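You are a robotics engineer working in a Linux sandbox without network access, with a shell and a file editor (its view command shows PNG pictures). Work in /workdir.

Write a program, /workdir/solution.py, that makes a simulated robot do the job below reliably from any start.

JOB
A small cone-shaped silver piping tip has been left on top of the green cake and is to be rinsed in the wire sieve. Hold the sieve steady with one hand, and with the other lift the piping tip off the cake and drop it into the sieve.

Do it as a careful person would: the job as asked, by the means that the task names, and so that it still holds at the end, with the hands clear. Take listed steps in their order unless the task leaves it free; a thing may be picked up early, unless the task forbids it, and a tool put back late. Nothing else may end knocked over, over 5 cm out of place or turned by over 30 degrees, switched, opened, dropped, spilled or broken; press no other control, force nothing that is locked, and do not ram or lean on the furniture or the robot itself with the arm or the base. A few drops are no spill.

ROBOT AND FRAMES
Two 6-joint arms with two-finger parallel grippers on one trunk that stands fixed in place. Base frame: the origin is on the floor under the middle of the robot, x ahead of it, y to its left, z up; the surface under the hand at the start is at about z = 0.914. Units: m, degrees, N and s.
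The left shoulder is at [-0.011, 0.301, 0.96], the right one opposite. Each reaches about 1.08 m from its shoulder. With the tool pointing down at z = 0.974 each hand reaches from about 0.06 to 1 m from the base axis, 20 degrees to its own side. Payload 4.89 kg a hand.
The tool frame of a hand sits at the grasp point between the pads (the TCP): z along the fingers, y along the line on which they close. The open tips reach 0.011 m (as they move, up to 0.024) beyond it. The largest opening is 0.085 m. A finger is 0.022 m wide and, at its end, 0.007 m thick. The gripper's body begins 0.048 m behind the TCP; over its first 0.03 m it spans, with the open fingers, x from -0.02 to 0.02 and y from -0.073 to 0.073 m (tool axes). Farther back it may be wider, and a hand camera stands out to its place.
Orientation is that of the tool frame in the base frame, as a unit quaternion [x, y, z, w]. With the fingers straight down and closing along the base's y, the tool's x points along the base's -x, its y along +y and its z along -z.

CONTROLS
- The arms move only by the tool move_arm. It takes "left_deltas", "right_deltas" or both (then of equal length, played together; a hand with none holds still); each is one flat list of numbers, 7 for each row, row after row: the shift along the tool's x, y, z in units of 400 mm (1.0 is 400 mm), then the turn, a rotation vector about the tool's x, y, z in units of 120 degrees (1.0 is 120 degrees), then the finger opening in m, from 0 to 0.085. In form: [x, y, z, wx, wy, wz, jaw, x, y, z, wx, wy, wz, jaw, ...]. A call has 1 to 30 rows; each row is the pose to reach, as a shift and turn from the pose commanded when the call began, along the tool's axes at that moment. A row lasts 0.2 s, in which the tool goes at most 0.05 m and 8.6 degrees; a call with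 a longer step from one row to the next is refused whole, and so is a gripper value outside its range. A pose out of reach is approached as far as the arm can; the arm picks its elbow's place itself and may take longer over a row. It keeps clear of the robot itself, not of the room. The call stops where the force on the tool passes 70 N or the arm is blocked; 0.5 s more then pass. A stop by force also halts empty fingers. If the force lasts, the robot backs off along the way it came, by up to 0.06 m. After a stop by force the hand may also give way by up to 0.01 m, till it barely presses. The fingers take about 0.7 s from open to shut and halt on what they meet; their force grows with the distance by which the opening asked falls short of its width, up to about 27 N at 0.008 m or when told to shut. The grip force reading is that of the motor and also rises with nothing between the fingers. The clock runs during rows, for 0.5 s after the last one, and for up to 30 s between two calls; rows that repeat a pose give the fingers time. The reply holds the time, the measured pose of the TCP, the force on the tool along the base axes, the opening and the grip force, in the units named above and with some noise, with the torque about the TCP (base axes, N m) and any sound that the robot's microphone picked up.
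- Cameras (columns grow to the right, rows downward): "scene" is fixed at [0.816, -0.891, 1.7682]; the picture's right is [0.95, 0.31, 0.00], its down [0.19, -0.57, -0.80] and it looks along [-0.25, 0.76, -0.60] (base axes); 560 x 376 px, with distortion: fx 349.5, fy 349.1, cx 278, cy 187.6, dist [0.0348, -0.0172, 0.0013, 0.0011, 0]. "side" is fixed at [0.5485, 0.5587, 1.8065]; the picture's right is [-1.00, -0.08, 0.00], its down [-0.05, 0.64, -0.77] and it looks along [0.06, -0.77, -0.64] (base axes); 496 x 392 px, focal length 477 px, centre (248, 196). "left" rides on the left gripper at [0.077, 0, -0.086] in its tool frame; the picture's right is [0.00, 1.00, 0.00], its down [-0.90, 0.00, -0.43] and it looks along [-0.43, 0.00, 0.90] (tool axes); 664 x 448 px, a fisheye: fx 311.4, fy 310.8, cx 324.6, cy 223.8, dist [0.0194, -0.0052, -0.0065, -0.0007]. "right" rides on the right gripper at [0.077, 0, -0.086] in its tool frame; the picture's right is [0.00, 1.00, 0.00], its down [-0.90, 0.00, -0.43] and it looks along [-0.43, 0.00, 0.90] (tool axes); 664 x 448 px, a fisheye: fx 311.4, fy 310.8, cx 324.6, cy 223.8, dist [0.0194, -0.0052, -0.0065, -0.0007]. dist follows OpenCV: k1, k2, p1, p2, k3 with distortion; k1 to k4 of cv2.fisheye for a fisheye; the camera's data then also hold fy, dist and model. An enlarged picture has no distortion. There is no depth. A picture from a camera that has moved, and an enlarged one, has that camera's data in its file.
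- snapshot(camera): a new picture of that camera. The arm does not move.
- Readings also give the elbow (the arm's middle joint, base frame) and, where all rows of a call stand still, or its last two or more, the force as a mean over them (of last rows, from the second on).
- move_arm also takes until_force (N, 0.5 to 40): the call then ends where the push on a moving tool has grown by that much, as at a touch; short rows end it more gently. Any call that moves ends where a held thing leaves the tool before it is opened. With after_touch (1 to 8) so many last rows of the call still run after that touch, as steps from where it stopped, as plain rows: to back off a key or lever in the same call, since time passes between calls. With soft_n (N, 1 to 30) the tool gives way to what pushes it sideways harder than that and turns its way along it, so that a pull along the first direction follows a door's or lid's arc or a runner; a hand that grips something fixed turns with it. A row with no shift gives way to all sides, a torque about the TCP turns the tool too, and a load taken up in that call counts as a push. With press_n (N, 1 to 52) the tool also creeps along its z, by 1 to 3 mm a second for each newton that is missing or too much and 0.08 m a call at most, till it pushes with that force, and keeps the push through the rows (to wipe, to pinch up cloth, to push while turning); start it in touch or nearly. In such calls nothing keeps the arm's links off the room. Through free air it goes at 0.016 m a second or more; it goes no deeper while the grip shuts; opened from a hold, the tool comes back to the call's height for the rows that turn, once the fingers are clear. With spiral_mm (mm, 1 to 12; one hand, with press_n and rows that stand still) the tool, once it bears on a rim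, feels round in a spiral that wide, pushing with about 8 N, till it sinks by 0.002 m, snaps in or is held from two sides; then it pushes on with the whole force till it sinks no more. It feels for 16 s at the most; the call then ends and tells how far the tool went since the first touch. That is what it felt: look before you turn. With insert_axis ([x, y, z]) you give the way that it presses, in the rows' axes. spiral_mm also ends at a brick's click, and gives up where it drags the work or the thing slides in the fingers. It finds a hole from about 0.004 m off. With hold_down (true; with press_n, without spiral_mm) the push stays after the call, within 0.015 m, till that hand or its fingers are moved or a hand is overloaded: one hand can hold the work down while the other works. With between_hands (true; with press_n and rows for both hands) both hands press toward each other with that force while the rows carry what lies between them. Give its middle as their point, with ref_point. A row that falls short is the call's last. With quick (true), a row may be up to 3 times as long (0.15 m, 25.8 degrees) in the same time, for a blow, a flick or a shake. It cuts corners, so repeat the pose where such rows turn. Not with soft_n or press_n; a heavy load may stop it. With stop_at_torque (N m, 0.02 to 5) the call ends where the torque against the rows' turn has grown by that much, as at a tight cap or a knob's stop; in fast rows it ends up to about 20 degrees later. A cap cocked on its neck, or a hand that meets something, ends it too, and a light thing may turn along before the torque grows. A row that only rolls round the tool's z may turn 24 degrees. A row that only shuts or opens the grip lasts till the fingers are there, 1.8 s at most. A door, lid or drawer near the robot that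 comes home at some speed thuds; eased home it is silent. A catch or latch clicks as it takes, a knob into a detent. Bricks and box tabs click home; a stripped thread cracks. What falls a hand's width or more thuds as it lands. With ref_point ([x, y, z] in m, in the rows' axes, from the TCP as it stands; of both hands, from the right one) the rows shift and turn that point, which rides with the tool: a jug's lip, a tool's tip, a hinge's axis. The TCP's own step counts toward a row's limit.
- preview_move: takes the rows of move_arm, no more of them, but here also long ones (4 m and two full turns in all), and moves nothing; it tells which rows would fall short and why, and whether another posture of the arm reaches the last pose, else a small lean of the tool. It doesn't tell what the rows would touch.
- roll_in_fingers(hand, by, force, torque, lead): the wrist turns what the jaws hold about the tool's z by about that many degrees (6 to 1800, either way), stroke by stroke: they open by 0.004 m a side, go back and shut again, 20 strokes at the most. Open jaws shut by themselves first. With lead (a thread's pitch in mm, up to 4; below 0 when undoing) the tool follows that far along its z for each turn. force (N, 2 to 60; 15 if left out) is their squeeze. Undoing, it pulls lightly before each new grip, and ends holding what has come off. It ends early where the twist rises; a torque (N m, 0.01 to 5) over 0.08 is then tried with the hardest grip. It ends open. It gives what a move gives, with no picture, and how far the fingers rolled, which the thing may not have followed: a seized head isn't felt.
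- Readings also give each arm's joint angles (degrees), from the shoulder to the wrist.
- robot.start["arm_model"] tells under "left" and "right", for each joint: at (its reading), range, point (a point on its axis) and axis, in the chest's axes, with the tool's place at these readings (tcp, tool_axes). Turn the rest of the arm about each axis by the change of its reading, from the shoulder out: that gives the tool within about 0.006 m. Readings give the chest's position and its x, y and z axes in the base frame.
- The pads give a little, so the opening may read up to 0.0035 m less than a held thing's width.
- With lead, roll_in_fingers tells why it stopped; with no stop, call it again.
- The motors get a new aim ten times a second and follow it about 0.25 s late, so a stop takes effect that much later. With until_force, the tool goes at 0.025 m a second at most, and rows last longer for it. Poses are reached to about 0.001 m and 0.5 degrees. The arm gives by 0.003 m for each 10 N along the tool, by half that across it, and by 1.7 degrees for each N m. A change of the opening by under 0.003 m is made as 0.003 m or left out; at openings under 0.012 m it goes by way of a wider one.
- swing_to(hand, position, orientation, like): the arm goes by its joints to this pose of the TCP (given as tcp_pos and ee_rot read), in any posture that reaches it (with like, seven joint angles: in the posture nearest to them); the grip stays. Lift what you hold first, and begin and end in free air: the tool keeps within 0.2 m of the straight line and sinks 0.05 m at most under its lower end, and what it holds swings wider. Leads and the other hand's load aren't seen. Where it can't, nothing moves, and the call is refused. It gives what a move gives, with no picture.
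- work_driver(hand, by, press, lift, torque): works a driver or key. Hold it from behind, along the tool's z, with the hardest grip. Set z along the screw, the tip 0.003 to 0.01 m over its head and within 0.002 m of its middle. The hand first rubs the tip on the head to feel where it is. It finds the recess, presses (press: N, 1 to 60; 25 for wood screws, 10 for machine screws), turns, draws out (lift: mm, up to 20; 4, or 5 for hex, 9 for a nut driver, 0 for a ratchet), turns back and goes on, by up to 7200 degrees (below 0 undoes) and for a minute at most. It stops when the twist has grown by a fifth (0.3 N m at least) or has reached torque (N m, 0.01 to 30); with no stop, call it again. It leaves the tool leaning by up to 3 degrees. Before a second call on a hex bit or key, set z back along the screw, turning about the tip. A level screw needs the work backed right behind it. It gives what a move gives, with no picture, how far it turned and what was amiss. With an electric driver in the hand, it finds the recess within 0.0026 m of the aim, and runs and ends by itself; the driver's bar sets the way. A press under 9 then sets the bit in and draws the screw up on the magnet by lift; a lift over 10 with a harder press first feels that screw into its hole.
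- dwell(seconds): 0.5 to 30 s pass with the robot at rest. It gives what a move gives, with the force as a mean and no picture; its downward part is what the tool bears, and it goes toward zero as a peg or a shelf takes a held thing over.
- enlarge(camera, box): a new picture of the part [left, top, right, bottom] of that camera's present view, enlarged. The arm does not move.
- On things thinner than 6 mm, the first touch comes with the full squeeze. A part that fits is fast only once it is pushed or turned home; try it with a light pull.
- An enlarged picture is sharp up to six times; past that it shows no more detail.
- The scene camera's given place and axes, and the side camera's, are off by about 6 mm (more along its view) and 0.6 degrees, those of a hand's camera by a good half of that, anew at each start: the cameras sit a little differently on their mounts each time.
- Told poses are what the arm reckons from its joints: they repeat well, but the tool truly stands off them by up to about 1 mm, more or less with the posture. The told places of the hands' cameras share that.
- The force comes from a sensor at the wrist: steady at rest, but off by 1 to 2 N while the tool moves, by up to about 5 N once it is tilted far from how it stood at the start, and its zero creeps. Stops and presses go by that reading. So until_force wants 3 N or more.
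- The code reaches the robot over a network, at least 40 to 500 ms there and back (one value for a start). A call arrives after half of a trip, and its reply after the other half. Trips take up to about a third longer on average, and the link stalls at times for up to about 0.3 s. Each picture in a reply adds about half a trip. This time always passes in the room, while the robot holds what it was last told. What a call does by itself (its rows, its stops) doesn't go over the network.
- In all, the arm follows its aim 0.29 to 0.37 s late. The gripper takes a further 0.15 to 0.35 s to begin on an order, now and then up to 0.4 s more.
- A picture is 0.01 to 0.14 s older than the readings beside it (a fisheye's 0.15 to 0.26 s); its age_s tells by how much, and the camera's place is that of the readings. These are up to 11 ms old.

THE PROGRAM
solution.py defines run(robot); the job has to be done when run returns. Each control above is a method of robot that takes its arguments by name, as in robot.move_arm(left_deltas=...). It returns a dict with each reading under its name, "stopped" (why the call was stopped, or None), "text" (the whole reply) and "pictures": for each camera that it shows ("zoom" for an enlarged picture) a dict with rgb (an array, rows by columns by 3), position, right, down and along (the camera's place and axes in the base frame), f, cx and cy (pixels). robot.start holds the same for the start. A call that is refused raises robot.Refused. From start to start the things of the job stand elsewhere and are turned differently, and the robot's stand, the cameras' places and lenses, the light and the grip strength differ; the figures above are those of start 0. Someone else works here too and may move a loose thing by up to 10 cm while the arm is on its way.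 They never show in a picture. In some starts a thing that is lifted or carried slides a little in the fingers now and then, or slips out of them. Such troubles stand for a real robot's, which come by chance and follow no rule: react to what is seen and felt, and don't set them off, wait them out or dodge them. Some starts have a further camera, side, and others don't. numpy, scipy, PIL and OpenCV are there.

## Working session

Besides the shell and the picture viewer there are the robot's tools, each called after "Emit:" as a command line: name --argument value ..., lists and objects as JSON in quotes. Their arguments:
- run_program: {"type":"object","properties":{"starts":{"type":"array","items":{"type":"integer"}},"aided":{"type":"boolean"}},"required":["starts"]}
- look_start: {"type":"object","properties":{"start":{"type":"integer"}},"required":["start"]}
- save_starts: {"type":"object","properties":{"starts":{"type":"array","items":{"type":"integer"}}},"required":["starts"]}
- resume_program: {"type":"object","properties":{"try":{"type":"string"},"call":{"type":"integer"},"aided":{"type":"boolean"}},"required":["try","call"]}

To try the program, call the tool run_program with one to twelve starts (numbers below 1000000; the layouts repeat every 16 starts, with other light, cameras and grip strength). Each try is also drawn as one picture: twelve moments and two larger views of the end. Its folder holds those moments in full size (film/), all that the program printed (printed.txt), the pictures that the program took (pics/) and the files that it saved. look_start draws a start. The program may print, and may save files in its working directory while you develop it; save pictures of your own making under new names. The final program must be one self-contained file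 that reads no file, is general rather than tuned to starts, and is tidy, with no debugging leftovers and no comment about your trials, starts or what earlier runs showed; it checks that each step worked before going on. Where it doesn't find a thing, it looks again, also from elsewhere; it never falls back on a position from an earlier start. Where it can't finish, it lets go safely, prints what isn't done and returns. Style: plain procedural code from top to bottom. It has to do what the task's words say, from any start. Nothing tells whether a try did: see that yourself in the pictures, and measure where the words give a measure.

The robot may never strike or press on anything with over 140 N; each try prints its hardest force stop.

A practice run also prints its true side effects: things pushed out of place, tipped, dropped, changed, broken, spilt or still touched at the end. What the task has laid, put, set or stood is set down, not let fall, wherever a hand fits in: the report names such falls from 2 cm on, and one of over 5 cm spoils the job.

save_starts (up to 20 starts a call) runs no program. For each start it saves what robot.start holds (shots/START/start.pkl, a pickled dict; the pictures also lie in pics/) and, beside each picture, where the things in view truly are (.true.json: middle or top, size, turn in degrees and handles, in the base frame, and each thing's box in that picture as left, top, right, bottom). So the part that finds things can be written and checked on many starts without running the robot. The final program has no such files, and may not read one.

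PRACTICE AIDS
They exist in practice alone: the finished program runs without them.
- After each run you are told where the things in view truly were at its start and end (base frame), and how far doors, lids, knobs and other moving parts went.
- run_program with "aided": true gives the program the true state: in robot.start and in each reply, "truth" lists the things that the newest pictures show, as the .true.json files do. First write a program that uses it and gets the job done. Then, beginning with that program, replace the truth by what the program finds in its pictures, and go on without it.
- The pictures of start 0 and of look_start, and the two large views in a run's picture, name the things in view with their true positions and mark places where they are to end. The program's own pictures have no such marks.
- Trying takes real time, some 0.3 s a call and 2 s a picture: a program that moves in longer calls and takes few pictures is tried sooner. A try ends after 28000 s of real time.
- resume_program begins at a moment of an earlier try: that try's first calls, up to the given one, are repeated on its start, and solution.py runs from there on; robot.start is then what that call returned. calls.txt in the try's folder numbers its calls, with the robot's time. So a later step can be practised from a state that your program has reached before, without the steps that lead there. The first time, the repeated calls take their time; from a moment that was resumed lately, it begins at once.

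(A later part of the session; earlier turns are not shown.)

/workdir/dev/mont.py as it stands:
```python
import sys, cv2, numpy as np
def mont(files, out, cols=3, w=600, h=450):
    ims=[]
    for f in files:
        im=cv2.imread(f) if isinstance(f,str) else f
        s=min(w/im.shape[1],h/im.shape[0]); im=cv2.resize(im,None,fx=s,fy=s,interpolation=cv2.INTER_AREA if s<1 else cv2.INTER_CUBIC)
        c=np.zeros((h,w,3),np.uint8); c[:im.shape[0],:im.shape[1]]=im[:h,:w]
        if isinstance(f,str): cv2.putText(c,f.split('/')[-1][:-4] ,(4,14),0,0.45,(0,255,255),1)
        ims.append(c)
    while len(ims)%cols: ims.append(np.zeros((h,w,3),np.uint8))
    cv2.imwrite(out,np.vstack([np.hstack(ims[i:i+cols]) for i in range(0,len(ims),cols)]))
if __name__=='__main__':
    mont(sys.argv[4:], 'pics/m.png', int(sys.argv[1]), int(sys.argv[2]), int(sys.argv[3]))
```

```bash
cd /workdir && cat dev/mk.sh && cat dev/harness.py && cat dev/log.py && wc dev/main.py && sed -n 1,420p dev/main.py
```

```text
#!/bin/bash
# mk.sh SLIP SEED : dev build;  mk.sh final : clean build
cd /workdir
if [ "$1" = final ]; then grep -v "^ *note(" dev/main.py > solution.py; else (cat dev/main.py; echo "SLIP=$1; SEED=${2:-0}"; cat dev/harness.py) > solution.py; fi
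python3 -m py_compile solution.py

# ---- development harness
import pickle, time, traceback
OUT, LOG = [], []
def fmt(v):
    if isinstance(v, np.ndarray): return '['+' '.join(f'{x:.4g}' for x in np.round(v, 4).ravel())+']'
    if isinstance(v, (float, np.floating)): return f'{v:.4g}'
    return str(v)
def note(*a):
    OUT.append('  '+' '.join(fmt(v) for v in a))
class Spy:
    def __init__(s, r):
        s.r = r; s.start = r.start; s.Refused = r.Refused; s.last = r.start; s.slips = 0; s.carried = 0.0
        s.rng = np.random.default_rng(int(r.start['pictures']['scene']['rgb'].sum()) + SEED)
        s.at = s.rng.uniform(*SLIP) if SLIP else None
    def tru(s, o):
        return ' '.join(f"{t['name'][-3:]}{t['centre']}y{t['yaw']}t{t['tilt']}" for t in o.get('truth', []) if t['name'] in ('sieve', 'large star piping tip'))
    def pic(s, o, name, kind):
        c = dict(o['pictures'][name]); c['rgb'] = cv2.imencode('.png', c['rgb'])[1]
        LOG.append(dict(tag=kind+':'+'/'.join(f.name for f in traceback.extract_stack()[-6:-3]), cam=c, truth={t['name']: t for t in o.get('truth', [])}, read={k: v for k, v in s.last.items() if k not in ('pictures', 'truth', 'text')}))
        OUT.append(f'  pic {len(LOG)-1} {LOG[-1]["tag"]} {s.tru(o)}')
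        return o
    def snapshot(s, camera): return s.pic(s.r.snapshot(camera=camera), camera, camera)
    def enlarge(s, **k): return s.pic(s.r.enlarge(**k), 'zoom', 'zoom')
    def dwell(s, **k):
        s.last = s.r.dwell(**k); return s.last
    def move_arm(s, **k):
        h = 'left' if 'left_deltas' in k else 'right'
        rows = np.array(k[h+'_deltas']).reshape(-1, 7); cut = False
        if s.at is not None and h == 'left' and rows[0, 6] == 0 and 0.008 < s.last['left_grip_width'] < 0.047:
            d = s.carried + np.linalg.norm(rows[:, :3], axis=1)*0.4; s.carried = d[-1]
            if d[-1] > s.at:
                i = int(np.argmax(d > s.at)); rows = rows[:i+2].copy(); rows[max(0, i-1):, 6] = 0.04; cut = True; s.at = None
                k['left_deltas'] = [float(v) for v in rows.ravel()]
        o = s.r.move_arm(**k)
        if cut:
            OUT.append(f'FORCED SLIP at {o["left_tcp_pos"]}')
            s.r.dwell(seconds=0.7)
            o = s.r.move_arm(left_deltas=[0., 0, -0.03, 0, 0, 0, 0.04]); o = s.r.move_arm(left_deltas=[0., 0, 0, 0, 0, 0, 0]); o['stopped'] = 'forced slip'
        s.last = o
        extra = [l for l in o['text'].split('\n') if not l.startswith(('left_', 'right_', 't:', 'chest', 'left joints', 'right joints'))]
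        OUT.append(f"{o['t']} {h[0]} {traceback.extract_stack()[-3].name} {o[h+'_tcp_pos']} w{o[h+'_grip_width']} {extra or ''}")
        return o
_run = run
def run(robot):
    try:
        _run(Spy(robot))
    finally:
        pickle.dump(LOG, open('log.pkl', 'wb')); open('out.txt', 'w').write('\n'.join(OUT)+'\n')
import sys, pickle, cv2, numpy as np
sys.path.insert(0,'/workdir/dev')
from mont import mont
def load(run):
    L=pickle.load(open(f'/workdir/runs/{run}/log.pkl','rb'))
    for e in L: e['cam']['rgb']=cv2.imdecode(e['cam']['rgb'],1)
    return L
if __name__=='__main__':
    L=load(sys.argv[1]); tags=sys.argv[5:]; ims=[]
    for i,e in enumerate(L):
        if not tags or e['tag'] in tags or str(i) in tags:
            im=e['cam']['rgb'][:,:,::-1].copy(); cv2.putText(im,f"{i} {e['tag']}",(5,25),0,0.8,(0,255,255),2); ims.append(im)
    mont(ims,'/workdir/pics/m.png',int(sys.argv[2]),int(sys.argv[3]),int(sys.argv[4]))
  829  4996 38102 dev/main.py
"""Hold the wire sieve with the right hand; with the left, lift the piping tip off the cake and drop it in.

A hand's pose is the array (x, y, z, heading, pitch): the TCP, the heading of the fingers and their angle below
level, in degrees. The jaws always close level, with the hand's camera below or behind the fingers.
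The dict `job` holds the newest reading and all that has been found so far.
"""
import cv2
import numpy as np
from scipy.ndimage import map_coordinates
from scipy.spatial.transform import Rotation

UP = np.array([0.0, 0.0, 1.0])
OPEN = 0.085
COUNTER = 0.914

# The sieve leans toward its handle. Its pose is (x, y, heading of the handle), taken at the middle of the rim.
RIM_Z = COUNTER + 0.078
RIM_RADIUS = 0.0865
SIEVE_SLOPE = 0.11
HOOK_WIRE = [(-0.090, 0.0155), (-0.104, 0.0137), (-0.1095, 0.008), (-0.1095, 0.0)]
HANDLE_WIRE = [(0.090, 0.0188), (0.119, 0.009), (0.226, 0.0116), (0.233, 0.008), (0.2365, 0.0)]
SIEVE_GRIPS = [(0.176, 0.026), (-0.106, 0.033)]  # handle and hook: place along the sieve, width

# Round things, as (height, radius) of their circles.
PLATTER_TOP = COUNTER + 0.132
PLATTER_RADIUS = 0.152
CAKE_TOP = PLATTER_TOP + 0.151
CAKE_RADIUS = 0.104
CAKE = [(PLATTER_TOP, CAKE_RADIUS), (CAKE_TOP, CAKE_RADIUS)]
BOWL = [(0.0, 0.087), (-0.012, 0.085), (-0.03, 0.079), (-0.048, 0.069), (-0.064, 0.056)]
TIP = [(0.0, 0.0125), (0.033, 0.0079), (0.042, 0.0038)]

# The wall cupboard and its bar handles, as boxes (low corner, high corner) about the cake's axis.
CUPBOARD = [((-0.02, -0.6, 1.38), (0.4, 1.5, 2.5)), ((-0.06, -0.24, 1.405), (0.0, -0.14, 1.6))]


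# ---------------------------------------------------------------- geometry

def unit(v):
    return v / np.linalg.norm(v, axis=-1, keepdims=True)


def heading(degrees):
    a = np.radians(degrees)
    return np.stack([np.cos(a), np.sin(a), np.zeros_like(a)], axis=-1)


def wrapped(degrees):
    return (degrees + 180) % 360 - 180


def grid(*axes):
    return np.stack(np.meshgrid(*axes, indexing="ij"), axis=-1).reshape(-1, len(axes))


def climb(score, best, steps, rounds):
    """Pattern search for the highest score, halving the steps each round; score takes many tries at once."""
    steps = np.array(steps, float)
    pattern = grid(*[np.arange(-2, 3) if step else [0] for step in steps])
    for level in range(rounds):
        for _ in range(5):
            tries = best + pattern * steps / 2 ** level
            values = score(tries)
            k = np.argmax(values)
            best = tries[k]
            if np.abs(pattern[k]).max() < 2:
                break
    return best, values[k]


def round_body(base, axis, circles):
    """Points on the circles of a round thing."""
    a = np.linspace(0, 2 * np.pi, 32, endpoint=False)[:, None]
    side = unit(np.cross(axis, UP if abs(axis[2]) < 0.5 else [1.0, 0.0, 0.0]))
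    circle = np.cos(a) * side + np.sin(a) * np.cross(axis, side)
    return np.vstack([base + height * axis + radius * circle for height, radius in circles])


def on_sieve(poses, points):
    """Where points (along, across) of the rim's plane lie, for each of the sieve's poses."""
    poses = np.atleast_2d(poses)
    along = heading(poses[:, 2])[:, None]
    middle = np.column_stack([poses[:, :2], np.full(len(poses), RIM_Z)])[:, None]
    return middle + points[:, :1] * (along - SIEVE_SLOPE * UP) + points[:, 1:] * np.cross(UP, along)


def sieve_wires():
    """Points on the rim, the hook and the handle, each with its outward direction."""
    ring = heading(np.arange(0.0, 360.0, 4.0))[:, :2]
    wires = [(RIM_RADIUS * ring, ring)]
    for corners in (np.array(HOOK_WIRE), np.array(HANDLE_WIRE)):
        points, outward = [], []
        for a, b in zip(corners, corners[1:]):
            n = int(np.linalg.norm(b - a) / 0.003) + 1
            points += [a + (k + 0.5) / n * (b - a) for k in range(n)]
            outward += [np.sign(a[0]) * unit(np.array([a[1] - b[1], b[0] - a[0]]))] * n
        wires.append(tuple(np.vstack([half, np.array(half) * [1, -1]]) for half in (points, outward)))
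    return wires


def bowl_bottom(sieve):
    return np.array([sieve[0], sieve[1], COUNTER]) + 0.01 * heading(sieve[2])


def tip_body(place, turn):
    """The tip at a place on a surface: standing (turn None), or lying with its point toward that heading."""
    if turn is None:
        return round_body(place, UP, TIP)
    axis = unit(heading(turn) - 0.14 * UP)
    return round_body(place + 0.010 * UP - 0.016 * axis, axis, TIP)


# ---------------------------------------------------------------- cameras

def project(cam, points):
    x, y, z = np.array([cam["right"], cam["down"], cam["along"]]) @ (np.reshape(points, (-1, 3)) - cam["position"]).T
    k = cam.get("dist")
    if cam.get("model") == "fisheye":
        r = np.hypot(x, y) + 1e-12
        t = np.arctan2(r, z)
        scale = t * np.polyval([k[3], k[2], k[1], k[0], 1], t * t) / r
        u, v = x * scale, y * scale
    else:
        u, v = x / np.maximum(z, 1e-3), y / np.maximum(z, 1e-3)
        if k is not None:
            r2 = np.minimum(u * u + v * v, 2.0)
            scale = np.polyval([k[4], k[1], k[0], 1], r2)
            u, v = (u * scale + 2 * k[2] * u * v + k[3] * (r2 + 2 * u * u),
                    v * scale + 2 * k[3] * u * v + k[2] * (r2 + 2 * v * v))
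    return np.column_stack([cam["cx"] + cam["f"] * u, cam["cy"] + cam.get("fy", cam["f"]) * v])


def rays(cam, pixels):
    """Unit directions, in the base frame, in which these pixels look."""
    bent = (np.reshape(pixels, (-1, 2)) - [cam["cx"], cam["cy"]]) / [cam["f"], cam.get("fy", cam["f"])]
    k = cam.get("dist")
    if cam.get("model") == "fisheye":
        r = np.linalg.norm(bent, axis=1) + 1e-12
        t = r
        for _ in range(6):
            t = r / np.polyval([k[3], k[2], k[1], k[0], 1], t * t)
        local = np.column_stack([bent * (np.sin(t) / r)[:, None], np.cos(t)])
    else:
        if k is not None:
            bent = cv2.undistortPoints(bent[:, None], np.eye(3), np.array(k, float))[:, 0]
        local = unit(np.column_stack([bent, np.ones(len(bent))]))
    return local @ np.array([cam["right"], cam["down"], cam["along"]])


def on_level(cam, pixel, z):
    """Where a pixel's ray meets the level z."""
    ray = rays(cam, pixel)[0]
    return cam["position"] + ray * (z - cam["position"][2]) / min(ray[2], -1e-3)


def pixels_per_m(cam, point):
    return cam["f"] / np.linalg.norm(point - cam["position"])


def read(image, pixels):
    return map_coordinates(image, pixels.T[::-1], order=1, cval=np.nan)


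def sample(image, cam, points):
    return read(image, project(cam, points)).reshape(points.shape[:-1])


def brightness(cam, blur):
    return np.log(cv2.GaussianBlur(cam["rgb"].astype(np.float32).mean(axis=2), (0, 0), blur) + 8)


def greenness(cam):
    return np.log(cv2.GaussianBlur(cam["rgb"].astype(np.float32), (0, 0), 1.0) + 20) @ np.float32([-0.35, 1, -0.65])


def neutral_greenness(cam):
    """The camera's colour cast, from the white and grey that fill most of a wide picture."""
    top = cam["rgb"].max(axis=2)
    return np.median(greenness(cam)[(top > 60) & (top < 250)])


def mount_error(cam, reading, hand):
    """How far a hand's camera sits from its told place (tool axes), from where it sees the open fingers."""
    tcp, axes = tool_frame(reading, hand)
    image = brightness(cam, 0.8)
    edge, outward = [], []
    for side in (-1, 1):
        y = side * OPEN / 2
        corners = np.array([[0.011, y + side * 0.007, 0.011], [0.011, y, 0.011], [-0.011, y, 0.011], [-0.011, y, -0.026]])
        for a, b, out in zip(corners, corners[1:], ([0.7, 0, 0.7], [0, -side, 0], [0, -side, 0])):
            edge += [a + t * (b - a) for t in np.linspace(0.1, 0.9, 8)]
            outward += [out] * 8
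    outward = np.array(outward) @ axes.T

    def score(shifts, reach=0.0005):
        at = tcp + (np.array(edge) - shifts[:, None]) @ axes.T
        step = sample(image, cam, at + reach * outward) - sample(image, cam, at - reach * outward)
        return np.tanh(np.nan_to_num(step)).mean(axis=1)

    span = np.arange(-0.012, 0.0121, 0.0015)
    tries = grid(span, span, 1.5 * span)
    shift, value = climb(score, tries[np.argmax(score(tries, 0.001))], [0.0005] * 3, 3)
    return shift if value > 0.2 else np.zeros(3)


def corrected(job, cam, name):
    """The picture, with a hand's camera at its true place."""
    position = np.array(cam["position"], float)
    if name in job["mount"]:
        position += tool_frame(job["reading"], name)[1] @ job["mount"][name]
    return dict(cam, position=position)


def picture(robot, job, name):
    return corrected(job, robot.snapshot(camera=name)["pictures"][name], name)


def close_up(robot, job, wide, points):
    """An enlarged picture of these points, from the left hand, whose present wide picture is given."""
    pixels = project(wide, points)
    size = np.array(wide["rgb"].shape[1::-1])
    low = np.clip(pixels.min(axis=0) - 8, 0, size - 60)
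    high = np.clip(pixels.max(axis=0) + 8, low + 60, size)
    reply = robot.enlarge(camera="left", box=[int(v) for v in (*low, *high)])
    return corrected(job, reply["pictures"]["zoom"], "left")


# ---------------------------------------------------------------- finding things in a picture

def blobs(mask):
    """The labels of a mask's patches, and (label, area, middle) of each patch, the largest first."""
    opened = cv2.morphologyEx(mask.astype(np.uint8), cv2.MORPH_OPEN, np.ones((3, 3), np.uint8))
    count, labels, stats, middles = cv2.connectedComponentsWithStats(opened)
    return labels, sorted(((k, stats[k, cv2.CC_STAT_AREA], middles[k]) for k in range(1, count)), key=lambda b: -b[1])


def filled_hull(shape, pixels):
    return cv2.fillConvexPoly(np.zeros(shape, np.uint8), cv2.convexHull(np.round(pixels).astype(np.int32)), 1) > 0


def outline_steps(image, cam, body, reach):
    """Outside less inside, all round the outline that a convex body would have in the picture."""
    hull = cv2.convexHull(project(cam, body).astype(np.float32))[:, 0]
    hull = np.vstack([hull, hull[:1]])
    run = np.r_[0, np.cumsum(np.linalg.norm(np.diff(hull, axis=0), axis=1))]
    at = np.linspace(0, run[-1], 96, endpoint=False)
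    edge = np.column_stack([np.interp(at, run, hull[:, k]) for k in (0, 1)])
    outward = unit(np.roll(edge, -1, axis=0) - np.roll(edge, 1, axis=0) + 1e-9)[:, ::-1] * [1, -1]
    outward *= reach * pixels_per_m(cam, body.mean(axis=0))
    return np.nan_to_num(read(image, edge + outward) - read(image, edge - outward))


def sieve_in(cam):
    """The sieve's pose, by matching its rim, hook and handle to thin dark lines; None if it isn't there."""
    scale = cam["f"] / (1.1 * (cam["position"][2] - RIM_Z))
    kernel = cv2.getStructuringElement(cv2.MORPH_ELLIPSE, (2 * int(0.0045 * scale + 1) + 1,) * 2)
    thin = np.tanh(cv2.morphologyEx(brightness(cam, 0.5), cv2.MORPH_BLACKHAT, kernel) / 0.25)
    thin = cv2.GaussianBlur(thin, (0, 0), max(0.7, 0.0008 * scale))
    wires = sieve_wires()

    def score(poses):
        total = 0
        for (points, outward), weight in zip(wires, (0.45, 0.1, 0.45)):
            on, beside = (sample(thin, cam, on_sieve(poses, at)) for at in (points, points + 0.006 * outward))
            total = total + weight * np.nan_to_num(on - beside).mean(axis=1)
        return total

    xs, ys = np.arange(0.15, 0.95, 0.003), np.arange(-0.75, 0.75, 0.003)
    from_above = np.nan_to_num(sample(thin, cam, grid(xs, ys, [RIM_Z]))).reshape(len(xs), len(ys))
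    dx, dy = np.mgrid[-35:36, -35:36] * 0.003
    radius, sector = np.hypot(dx, dy), np.degrees(np.arctan2(dy, dx)) % 360 // 30
    arcs = []
    for k in range(12):
        on, beside = ((sector == k) & (abs(radius - r) < 0.005) for r in (RIM_RADIUS - 0.002, RIM_RADIUS + 0.011))
        arcs.append(cv2.filter2D(from_above, -1, on / on.sum() - beside / beside.sum()))
    rims = np.sort(arcs, axis=0)[1:8].mean(axis=0)
    fits = []
    for _ in range(3):
        i, j = np.unravel_index(np.argmax(rims), rims.shape)
        rims[max(0, i - 15):i + 16, max(0, j - 15):j + 16] = -1
        tries = grid([-0.003, 0, 0.003], [-0.003, 0, 0.003], np.arange(-180, 180, 1.5)) + [xs[i], ys[j], 0]
        fits.append(climb(score, tries[np.argmax(score(tries))], [0.002, 0.002, 1.0], 3))
    pose, value = max(fits, key=lambda fit: fit[1])
    note('sieve', pose, value)
    return pose if value > 0.25 else None


def green_patch(job, cam):
    """How green each pixel is, and the mask of the largest green patch."""
    green = greenness(cam) - job["neutral"]
    labels, found = blobs(green > 0.11)
    return green, labels == (found[0][0] if found else -1)


def cake_in(job, cam):
    """The foot of the cake's axis (x, y, 0), by matching its outline to the green patch; None if it isn't there."""
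    _, patch = green_patch(job, cam)
    if patch.sum() < 1500:
        return None
    image = cv2.GaussianBlur(patch.astype(np.float32), (0, 0), 1.0)
    cake = on_level(cam, np.argwhere(patch).mean(axis=0)[::-1], (PLATTER_TOP + CAKE_TOP) / 2) * [1, 1, 0]
    for reach in (0.04, 0.015, 0.005):
        cake, value = climb(lambda tries: [-outline_steps(image, cam, round_body(t, UP, CAKE), reach).mean() for t in tries],
                            cake, [reach / 2, reach / 2, 0], 2)
    note('cake', cake, value)
    return cake if value > 0.45 else None


def spots_on_cake(job, cam):
    """Places on the cake's top where something dark and not green stands or lies."""
    green, patch = green_patch(job, cam)
    top = filled_hull(patch.shape, project(cam, round_body(job["cake"], UP, [(CAKE_TOP, CAKE_RADIUS - 0.004)])))
    if (patch & top).sum() < 200:
        return []
    light = brightness(cam, 1.0)
    inside = top & filled_hull(patch.shape, np.argwhere(patch)[:, ::-1])
    odd = inside & (green < 0.6 * np.median(green[patch & top])) & (light < np.median(light[patch & top]))
    places = [(on_level(cam, middle, CAKE_TOP + 0.015), area) for _, area, middle in blobs(odd)[1][:3]]
    return [place - 0.015 * UP for place, area in places if area / pixels_per_m(cam, place) ** 2 > 15e-6]


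def new_dark_spots(before, now, blur):
    """(middle pixel, area in pixels) of what is darker now than it was in a like picture."""
    rows, columns = now["rgb"].shape[:2]
    pixels = grid(np.arange(rows), np.arange(columns))[:, ::-1]
    seen = now["position"] + (now["position"][2] - COUNTER) * rays(now, pixels)
    then = sample(brightness(before, blur), before, seen).reshape(rows, columns)
    light = brightness(now, blur)
    then = np.nan_to_num(then + np.nanmedian(light - then)).astype(np.float32)
    darker = (cv2.erode(then, np.ones((3, 3), np.uint8)) - light > 0.15) & (then > np.median(then) - 0.8)
    return [(middle, area) for _, area, middle in blobs(darker)[1]]


def place_seen(job, cam, pixel):
    """The place, on the cake, its platter or the counter, of a small thing seen at this pixel."""
    for level, radius in ((CAKE_TOP, CAKE_RADIUS), (PLATTER_TOP, PLATTER_RADIUS), (COUNTER, np.inf)):
        place = on_level(cam, pixel, level + 0.012) - 0.012 * UP
        if np.linalg.norm((place - job["cake"])[:2]) < radius:
            return place


def tip_in(cam, near):
    """Fit the tip's outline, standing and lying, about a place. Gives (place, turn, quality of the fit)."""
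    along = unit((near - cam["position"]) * [1, 1, 0])
    across = np.cross(UP, along)
    images = {reach: brightness(cam, 0.4 * reach * pixels_per_m(cam, near)) for reach in (0.002, 0.001, 0.0005)}
    fits = []
    for lying in (False, True):
        def placed(t):
            return near + t[0] * along + t[1] * across, t[2] if lying else None

        def score(tries):
            return [np.tanh(outline_steps(images[reach], cam, tip_body(*placed(t)), reach) / 0.12).mean() for t in tries]

        reach = 0.002
        tries = grid(np.arange(-0.036, 0.037, 0.004), np.arange(-0.018, 0.019, 0.003),
                     np.arange(-180, 180, 20) if lying else [0])
        best = tries[np.argmax(score(tries))]
        for reach in images:
            best, value = climb(score, best, reach * np.array([1, 0.5, 3000 * lying]), 1)
        fits.append((*placed(best), value))
        if value > 0.65:
            break
    note('tip', *[x for f in fits for x in f])
    return max(fits, key=lambda fit: fit[2])


# ---------------------------------------------------------------- the arms and the room they need

def tool_frame(reading, hand):
    return np.array(reading[hand + "_tcp_pos"]), Rotation.from_quat(reading[hand + "_ee_rot"]).as_matrix()


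def tool_axes(pose):
    pitch = np.radians(pose[4])
    z = np.cos(pitch) * heading(pose[3]) - np.sin(pitch) * UP
    y = heading(pose[3] + 90)
    return np.column_stack([np.cross(y, z), y, z])


def hand_pose(job, hand):
    tcp, axes = tool_frame(job["reading"], hand)
    turn = np.degrees(np.arctan2(-axes[0, 1], axes[1, 1]))
    return np.r_[tcp, turn, np.degrees(np.arctan2(-axes[2, 2], axes[:, 2] @ heading(turn)))]


def shifted(pose, shift):
    return pose + np.r_[shift, 0, 0]


def arm_balls(hand, pose, jaw):
    """Balls (middles, radii) that cover the hand, the wrist and the forearm; None where the pose is out of reach."""
    side = 1 if hand == "left" else -1
    axes = tool_axes(pose)
    shoulder = np.array([0.06, 0.42 * side, 0.96])
    wrist = pose[:3] - 0.242 * axes[:, 2]
    out = wrist - shoulder
    if np.hypot(*out[:2]) < 0.22:
        return None
    plane = np.degrees(np.arctan2(out[1], out[0]) + side * np.arcsin(0.134 / np.hypot(*out[:2])))
    inward = heading(plane - 90 * side)
    link = side * unit(np.cross(inward, axes[:, 2]))
    knuckle = wrist - 0.1 * link
    forearm_end = knuckle - 0.127 * inward
    span = forearm_end - shoulder
    length = np.linalg.norm(span)
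    if not 0.25 < length < 0.805 or abs(pose[3] - plane) > 150:
        return None
    lift = np.arctan2(span[2], span @ heading(plane)) + np.arccos((0.027 + length ** 2) / (0.85 * length))
    elbow = shoulder + 0.425 * (np.cos(lift) * heading(plane) + np.sin(lift) * UP)
    balls = [(0.078, 0, -0.098, 0.024), (-0.04, 0, -0.1, 0.03), (0, 0, -0.075, 0.035)]
    balls += [(0, 0, z, 0.047) for z in (-0.125, -0.16, -0.195, -0.23, -0.265)]
    for y in (-1, 1):
        pad = y * (jaw / 2 + 0.004)
        balls += [(0.006, pad, 0.019, 0.005), (-0.006, pad, 0.019, 0.005), (0, pad, 0.003, 0.011),
                  (0, pad + y * 0.008, -0.022, 0.017), (0, y * (0.03 + jaw / 4), -0.055, 0.026)]
    balls = np.array(balls)
    arm = [knuckle, knuckle - 0.02 * link, wrist - 0.05 * link, knuckle - 0.064 * inward, forearm_end - 0.015 * inward,
           *np.linspace(forearm_end, elbow, 8)]
    return np.vstack([pose[:3] + balls[:, :3] @ axes.T, arm]), np.r_[balls[:, 3], np.full(len(arm), 0.052)]
```

```bash
cd /workdir && sed -n 420,1000p dev/main.py
```

```text
    return np.vstack([pose[:3] + balls[:, :3] @ axes.T, arm]), np.r_[balls[:, 3], np.full(len(arm), 0.052)]


def outside(excess):
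    """Distance from a box or cylinder, given by how far a point exceeds each of its bounds; below 0 inside."""
    return np.linalg.norm(np.maximum(excess, 0), axis=1) + np.minimum(excess.max(axis=1), 0)


def obstacles(job, hand):
    """Balls that cover the sieve and the other arm."""
    sieve = job["sieve"]
    bowl = round_body(np.r_[sieve[:2], RIM_Z], unit(UP + SIEVE_SLOPE * heading(sieve[2])), BOWL)
    middles = np.vstack([bowl] + [on_sieve(sieve, points[::3])[0] for points, _ in sieve_wires()[1:]])
    radii = np.full(len(middles), 0.005)
    other = "left" if hand == "right" else "right"
    arm = arm_balls(other, hand_pose(job, other), job["reading"][other + "_grip_width"])
    return (middles, radii) if arm is None else (np.vstack([middles, arm[0]]), np.r_[radii, arm[1] + 0.008])


def clearance(job, hand, poses, jaw):
    """The least room that the arm has on straight ways through these poses; -1 if one is out of reach."""
    things, sizes = obstacles(job, hand)
    samples = [poses[0]]
    for a, b in zip(poses, poses[1:]):
        samples += list(np.linspace(a, b, 2 + int(np.linalg.norm((b - a) / [0.02, 0.02, 0.02, 6, 6])))[1:])
    least = np.inf
    for pose in samples:
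        arm = arm_balls(hand, pose, jaw)
        if arm is None:
            return -1.0
        middles, radii = arm
        gaps = [middles[:, 2] - COUNTER, (np.linalg.norm(middles[:, None] - things, axis=2) - sizes).min(axis=1)]
        at = middles - job["cake"]
        for radius, low, high in ((CAKE_RADIUS, PLATTER_TOP, CAKE_TOP), (PLATTER_RADIUS, PLATTER_TOP - 0.028, PLATTER_TOP),
                                  (0.092, COUNTER, PLATTER_TOP)):
            gaps.append(outside(np.column_stack([np.hypot(*at[:, :2].T) - radius, low - at[:, 2], at[:, 2] - high])))
        gaps += [outside(np.maximum(low - at, at - high)) for low, high in CUPBOARD]
        least = min(least, (np.min(gaps, axis=0) - radii).min())
    return least


def move(robot, job, hand, goal, jaw, step=0.04, **stops):
    """Go straight to a pose. True if the hand got there."""
    start = hand_pose(job, hand)
    tcp, axes = tool_frame(job["reading"], hand)
    count = int(max(np.linalg.norm((goal - start)[:3]) / step, np.linalg.norm((goal - start)[3:]) / 7)) + 1
    if count > 28:
        return (move(robot, job, hand, (start + goal) / 2, jaw, step, **stops)
                and move(robot, job, hand, goal, jaw, step, **stops))
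    rows = []
    for pose in [*np.linspace(start, goal, count + 1)[1:], goal, goal]:
        turn = Rotation.from_matrix(axes.T @ tool_axes(pose)).as_rotvec(degrees=True)
        rows += [*(axes.T @ (pose[:3] - tcp) / 0.4), *(turn / 120), jaw]
    job["reading"] = robot.move_arm(**{hand + "_deltas": [float(v) for v in rows]}, **stops)
    miss = np.abs(hand_pose(job, hand) - goal)
    return not job["reading"]["stopped"] and miss[:3].max() < 0.004 and miss[3:].max() < 3


def set_jaws(robot, job, hand, jaw):
    """Work the fingers with the hand at rest, and give their opening afterwards."""
    job["reading"] = robot.move_arm(**{hand + "_deltas": [0.0, 0.0, 0.0, 0.0, 0.0, 0.0, jaw] * 3})
    return job["reading"][hand + "_grip_width"]


def travel(robot, job, hand, goal, jaw):
    """Go to a pose by a clear way: straight, or else up and back from the cake first. True if the hand got there."""
    start = hand_pose(job, hand)
    width = max(jaw, job["reading"][hand + "_grip_width"])
    ways = [[goal]]
    for height in (1.12, 1.25, 1.33):
        high = [np.r_[min(p[0], job["cake"][0] - 0.22), p[1], max(p[2], height), p[3:]] for p in (start, goal)]
        ways += [[high[0], goal], [high[1], goal], [*high, goal]]
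    enough = min(0.02, clearance(job, hand, [start], width) - 0.002, clearance(job, hand, [goal], width) - 0.002)
    rooms = [min(enough, clearance(job, hand, [start, *way], width)) for way in ways]
    note('travel', hand, goal, enough, np.argmax(rooms), max(rooms))
    if max(rooms) < max(-0.02, min(enough, 0.0)):
        return False
    return all(move(robot, job, hand, pose, jaw) for pose in ways[int(np.argmax(rooms))])


def first_clear(job, hand, poses):
    """The first of these poses at which the open hand has room, or else the one with most."""
    return poses[int(np.argmax([min(0.025, clearance(job, hand, [pose], OPEN)) for pose in poses]))]


# ---------------------------------------------------------------- looking about

def need(success, trouble):
    if not success:
        raise RuntimeError(trouble)


def find_cake(robot, job):
    """Tilt the left hand where it stands, and look about for the green cake."""
    start = hand_pose(job, "left")
    for turn, pitch in ((0, 60), (0, 48), (-30, 55), (30, 55)):
        move(robot, job, "left", np.r_[start[:3], turn, pitch], OPEN)
        job["cake"] = cake_in(job, picture(robot, job, "left"))
        if job["cake"] is not None:
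            return
    need(False, "the green cake was not found")


def find_sieve(robot, job):
    """Look down from both hands, and then from a little to their sides, for the sieve."""
    for hand, aside in (("right", 0.0), ("left", 0.0), ("right", -0.15), ("left", 0.2)):
        pose = job["start"][hand] + [0, aside, -0.05 * bool(aside), 0, 0]
        if np.abs(hand_pose(job, hand) - pose).max() > 0.5 or aside:
            move(robot, job, hand, pose, OPEN)
        job["sieve"] = sieve_in(picture(robot, job, hand))
        if job["sieve"] is not None:
            return
    need(False, "the sieve was not found")


def over_sieve(job):
    """A pose from which the left hand's camera looks down on the whole sieve, on the side away from the right hand."""
    sieve = job["sieve"]
    away = sieve_grip(sieve)[0][3]
    poses = []
    for aside in (0.06, 0.12, 0.18):
        for pitch in (90, 78, 66):
            axes = tool_axes([0, 0, 0, away - 90, pitch])
            poses.append(np.r_[np.r_[sieve[:2], RIM_Z] + aside * heading(away) - 0.185 * axes[:, 2] - 0.005 * axes[:, 0],
                               away - 90, pitch])
    return first_clear(job, "left", poses)


def before_cake(job):
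    """A pose from which the left hand's camera sees the cake's top, its platter and the counter in front."""
    return first_clear(job, "left", [np.r_[job["cake"] + [-0.3, 0, z], 0, pitch] for z, pitch in ((1.37, 68), (1.33, 60))])


def look_at_sieve(robot, job):
    """Measure the sieve anew from above. Gives how far its grip point lies from where it was thought to be."""
    was = sieve_grip(job["sieve"])[0]
    view = over_sieve(job)
    if np.linalg.norm((hand_pose(job, "left") - view)[:3]) > 0.03:
        need(travel(robot, job, "left", view, OPEN), "the left hand could not get over the sieve")
    wide = picture(robot, job, "left")
    outline = on_sieve(job["sieve"], np.array([[-0.12, 0.1], [-0.12, -0.1], [0.25, 0.05], [0.25, -0.05]]))
    sieve = sieve_in(close_up(robot, job, wide, outline))
    if sieve is None:
        sieve = sieve_in(wide)
    if sieve is None:
        move(robot, job, "left", shifted(hand_pose(job, "left"), [-0.03, 0.08, 0.1]), OPEN)
        sieve = sieve_in(picture(robot, job, "left"))
    need(sieve is not None, "the sieve was lost from sight")
    job["sieve"] = sieve
    return np.linalg.norm((sieve_grip(sieve)[0] - was)[:3])


def bowl_picture(robot, job, wide):
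    return close_up(robot, job, wide, round_body(bowl_bottom(job["sieve"]), UP, [(0.0, 0.07), (0.04, 0.07)]))


def note_surroundings(robot, job):
    """Keep pictures of the empty bowl and of the counter, to tell later where the tip has come to lie."""
    wide = picture(robot, job, "left")
    job["empty bowl"] = bowl_picture(robot, job, wide)
    job["views"] = [(hand_pose(job, "left"), {"left": wide})]
    need(travel(robot, job, "left", before_cake(job), OPEN), "the left hand could not get before the cake")
    pictures = {name: picture(robot, job, name) for name in robot.start["pictures"] if name != "right"}
    job["views"].append((hand_pose(job, "left"), pictures))
    cake = cake_in(job, pictures["left"])
    if cake is not None:
        job["cake"] = cake


def tip_is_in_sieve(robot, job):
    """Compare the bowl's bottom with how it looked when empty."""
    need(travel(robot, job, "left", job["views"][0][0], OPEN), "the left hand could not get over the sieve")
    now = bowl_picture(robot, job, picture(robot, job, "left"))
    bottom = bowl_bottom(job["sieve"]) + 0.015 * UP
    scale = pixels_per_m(now, bottom)
    area = sum(area for middle, area in new_dark_spots(job["empty bowl"], now, 0.002 * scale)
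               if np.linalg.norm(on_level(now, middle, bottom[2]) - bottom) < 0.048)
    note('bowl', area / scale ** 2 * 1e6)
    return area / scale ** 2 > 60e-6


def tip_near(robot, job, wide, places):
    """Look closely at each of these places. Gives (place, turn) of the tip, or None."""
    for near in places:
        cam = close_up(robot, job, wide, round_body(near, UP, [(0.0, 0.05), (0.045, 0.04)]))
        place, turn, quality = tip_in(cam, near)
        if quality > 0.42:
            return place, turn
    return None


def tip_on_cake(robot, job):
    """Look for the tip on the cake's top from where the left hand stands."""
    wide = picture(robot, job, "left")
    return tip_near(robot, job, wide, spots_on_cake(job, wide))


def find_tip_on_cake(robot, job):
    """Look at the cake's top from afar, then from nearer and from the sides."""
    views = [job["views"][1][0]] + [np.r_[job["cake"] - 0.17 * heading(turn) + 1.32 * UP, turn, 50] for turn in (0, -35, 20)]
    for view in views:
        if travel(robot, job, "left", view, OPEN):
            tip = tip_on_cake(robot, job)
            if tip is not None:
                return tip
    return None


def find_fallen_tip(robot, job):
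    """Find what has changed on the platter and the counter, and look at it from close by."""
    spots = []
    for view, pictures in job["views"]:
        if not travel(robot, job, "left", view, OPEN):
            continue
        for name, before in pictures.items():
            now = picture(robot, job, name)
            for middle, area in new_dark_spots(before, now, 0.8):
                place = place_seen(job, now, middle)
                size = area / pixels_per_m(now, place) ** 2
                note('spot', name, place, size * 1e6)
                if place[2] < CAKE_TOP - 0.01 and 40e-6 < size < 2500e-6 and 0.2 < place[0] < job["cake"][0] + 0.25:
                    spots.append((min(size, 500e-6) * (2 if name == "left" else 1), place))
        tip = tip_on_cake(robot, job) if view is job["views"][1][0] else None
        if tip is not None:
            return tip
    for _, place in sorted(spots, key=lambda spot: -spot[0])[:5]:
        view = view_of(job, place)
        if travel(robot, job, "left", view, OPEN):
            tip = tip_near(robot, job, picture(robot, job, "left"), [place])
            if tip is not None:
                return tip
    return find_tip_on_cake(robot, job)


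def view_of(job, place):
    """A pose from which the left hand looks at a place from close by, and from as steeply above as there is room for."""
    ahead = np.degrees(np.arctan2(job["cake"][1] - place[1], job["cake"][0] - place[0]))
    turns = [0, -40, 40, -80] if np.linalg.norm((place - job["cake"])[:2]) > 0.25 else np.clip(ahead + np.array([0, -35, 35]), -100, 60)
    poses = [np.r_[place - 0.16 * tool_axes([0, 0, 0, turn, pitch])[:, 2], turn, pitch]
             for pitch in (90, 75, 60, 48) for turn in turns]
    return first_clear(job, "left", poses)


# ---------------------------------------------------------------- the steps of the job

def sieve_grip(sieve):
    """The right hand's pose at the end of the sieve that faces it, the pose before that, and that end's width."""
    along, width = max(SIEVE_GRIPS, key=lambda grip: np.sign(grip[0]) * heading(sieve[2]) @ heading(-110.0))
    turn = wrapped(sieve[2] + 180 * (along > 0))
    grip = np.r_[on_sieve(sieve, np.array([[along, 0.0]]))[0, 0], turn, 45]
    grip = shifted(grip, -0.011 * tool_axes(grip)[:, 2])
    return grip, shifted(grip, 0.08 * UP - 0.05 * heading(turn)), width


def hold_sieve(robot, job):
    """Take the sieve by its handle or by its hook, while the left hand's camera watches that it is still there."""
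    for _ in range(5):
        grip, ready, width = sieve_grip(job["sieve"])
        need(travel(robot, job, "right", ready, 0.07), "the right hand could not get to the sieve")
        if look_at_sieve(robot, job) > 0.015:
            continue
        grip, ready, width = sieve_grip(job["sieve"])
        job["way out"] = ready
        if move(robot, job, "right", grip, 0.07, 0.025) and look_at_sieve(robot, job) < 0.008:
            if abs(set_jaws(robot, job, "right", 0.0) - width) < 0.005 and look_at_sieve(robot, job) < 0.015:
                job["held width"] = width
                return
        let_go_of_sieve(robot, job)
        look_at_sieve(robot, job)
    need(False, "the sieve could not be taken hold of")


def sieve_is_held(job):
    return abs(job["reading"]["right_grip_width"] - job["held width"]) < 0.006


def let_go_of_sieve(robot, job):
    if "way out" in job:
        set_jaws(robot, job, "right", 0.07)
        move(robot, job, "right", job.pop("way out"), 0.07, 0.025)


def tip_grip(job, tip):
    """How to take the tip: the poses before, at and after the grip, and the opening; None if there is no room."""
    place, lie = tip
    if lie is None:
        turns = [(turn, 0.055, abs(turn) / 90) for turn in range(-100, 61, 20)]
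    else:
        turns = [(wrapped(lie + quarter + skew), 0.065 if quarter % 180 else 0.05, 2 * bool(quarter % 180) + abs(skew) / 20)
                 for quarter in (0, 90, 180, 270) for skew in (0, -15, 15)]
    easiest = 45 if place[2] > CAKE_TOP - 0.01 else 85
    plans = []
    for turn, jaw, cost in turns:
        for pitch in (85, 70, 57, 45, 39):
            axes = tool_axes([0, 0, 0, turn, pitch])
            corner = 0.024 * axes[:, 2] + 0.011 * axes[:, 0]
            lead = max(0.0, corner @ heading(turn) - (0.007 if lie is None else 0.0))
            grip = np.r_[place - lead * heading(turn) + (0.004 - corner[2]) * UP, turn, pitch]
            ready = shifted(grip, -0.075 * axes[:, 2])
            lifted = shifted(grip, 0.02 * UP - 0.012 * heading(turn))
            plans.append((cost + abs(pitch - easiest) / 45 + abs(turn + 20) / 400, ready, grip, lifted, jaw))
    for _, ready, grip, lifted, jaw in sorted(plans, key=lambda plan: plan[0]):
        if (clearance(job, "left", [ready, grip], jaw) > 0.003 and clearance(job, "left", [ready], OPEN) > 0.008
                and clearance(job, "left", [grip, lifted, ready], 0.025) > 0.003):
            note('grip', grip, jaw)
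            return ready, grip, lifted, jaw
    return None


def tip_is_held(job):
    return 0.008 < job["reading"]["left_grip_width"] < 0.047


def pick_tip(robot, job, tip):
    """Go up to the tip, look again, grip it and lift it. True if it is in the fingers then."""
    for _ in range(4):
        plan = tip_grip(job, tip)
        need(plan is not None, "there is no room to grip the piping tip where it lies")
        need(travel(robot, job, "left", plan[0], OPEN), "the left hand could not get to the piping tip")
        if tip[0][2] > CAKE_TOP - 0.01:
            seen = tip_on_cake(robot, job)
        else:
            seen = tip_near(robot, job, picture(robot, job, "left"), [tip[0]])
        if seen is None:
            return False
        tip = seen
        again = tip_grip(job, tip)
        if again is not None and np.all(np.abs(again[0] - plan[0]) < [0.012, 0.008, 0.012, 12, 1]):
            break
    else:
        return False
    ready, grip, lifted, jaw = again
    set_jaws(robot, job, "left", jaw)
    near = grip + 0.4 * (ready - grip)
    if move(robot, job, "left", near, jaw, 0.025) and move(robot, job, "left", grip, jaw, 0.01, until_force=5):
        set_jaws(robot, job, "left", 0.0)
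        if tip_is_held(job) and move(robot, job, "left", lifted, 0.0, 0.01):
            move(robot, job, "left", ready if tip[0][2] < CAKE_TOP - 0.01 else off_cake(job, lifted), 0.0)
            return tip_is_held(job)
    set_jaws(robot, job, "left", jaw)
    move(robot, job, "left", ready, jaw, 0.025)
    return False


def off_cake(job, pose):
    """The pose drawn back, at the same height, till the fingers are clear of the cake."""
    while np.linalg.norm((pose[:3] - job["cake"])[:2]) < CAKE_RADIUS + 0.06:
        pose = shifted(pose, -0.01 * heading(pose[3]))
    return pose


def drop_in_sieve(robot, job):
    """Carry the tip over the bowl, lower it to just above the mesh and let it drop."""
    away = sieve_grip(job["sieve"])[0][3]
    lows = [np.r_[bowl_bottom(job["sieve"]) + 0.046 * UP, away - 180 + turn, pitch]
            for pitch in (78, 72) for turn in (25, 0, 50, -25)]
    low = max(lows, key=lambda pose: min(0.008, clearance(job, "left", [pose, shifted(pose, 0.11 * UP)], 0.04)))
    above = shifted(low, 0.11 * UP)
    note('drop', low, clearance(job, "left", [low, above], 0.04))
    arrived = travel(robot, job, "left", above, 0.0)
    if not tip_is_held(job):
        return
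    need(arrived, "the piping tip could not be carried to the sieve")
    need(sieve_is_held(job), "the sieve has come out of the right hand")
    if move(robot, job, "left", shifted(low, 0.025 * UP), 0.0, 0.025):
        move(robot, job, "left", low, 0.0, 0.01, until_force=5)
    opening = min(OPEN, job["reading"]["left_grip_width"] + 0.022)
    set_jaws(robot, job, "left", opening)
    need(move(robot, job, "left", above, opening, 0.025), "the left hand could not get out of the sieve")


def set_tip_down(robot, job):
    """Lower the held tip till it touches what is under it, let go and draw back."""
    pose = hand_pose(job, "left")
    move(robot, job, "left", np.r_[pose[:2], COUNTER + 0.03, pose[3:]], 0.0, 0.02, until_force=4)
    set_jaws(robot, job, "left", 0.055)
    move(robot, job, "left", pose, 0.055)


def do_job(robot, job):
    find_sieve(robot, job)
    find_cake(robot, job)
    hold_sieve(robot, job)
    note_surroundings(robot, job)
    tip = find_tip_on_cake(robot, job)
    for _ in range(6):
        need(tip is not None, "the piping tip was not found")
        need(sieve_is_held(job), "the sieve has come out of the right hand")
        if pick_tip(robot, job, tip):
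            drop_in_sieve(robot, job)
        job["reading"] = robot.dwell(seconds=1.5)
        if tip_is_in_sieve(robot, job):
            return
        tip = find_fallen_tip(robot, job)
    need(False, "the piping tip could not be brought to the sieve")


def run(robot):
    start = robot.start
    job = {"reading": start, "neutral": neutral_greenness(start["pictures"]["left"])}
    job["mount"] = {hand: mount_error(start["pictures"][hand], start, hand) for hand in ("left", "right")}
    job["start"] = {hand: hand_pose(job, hand) for hand in ("left", "right")}
    try:
        do_job(robot, job)
        print("Done: the piping tip lies in the sieve.")
    except (RuntimeError, robot.Refused) as trouble:
        print(f"Not done: the piping tip is not known to be in the sieve, because {trouble}.")
        if "views" in job and tip_is_held(job):
            set_tip_down(robot, job)
    let_go_of_sieve(robot, job)
```

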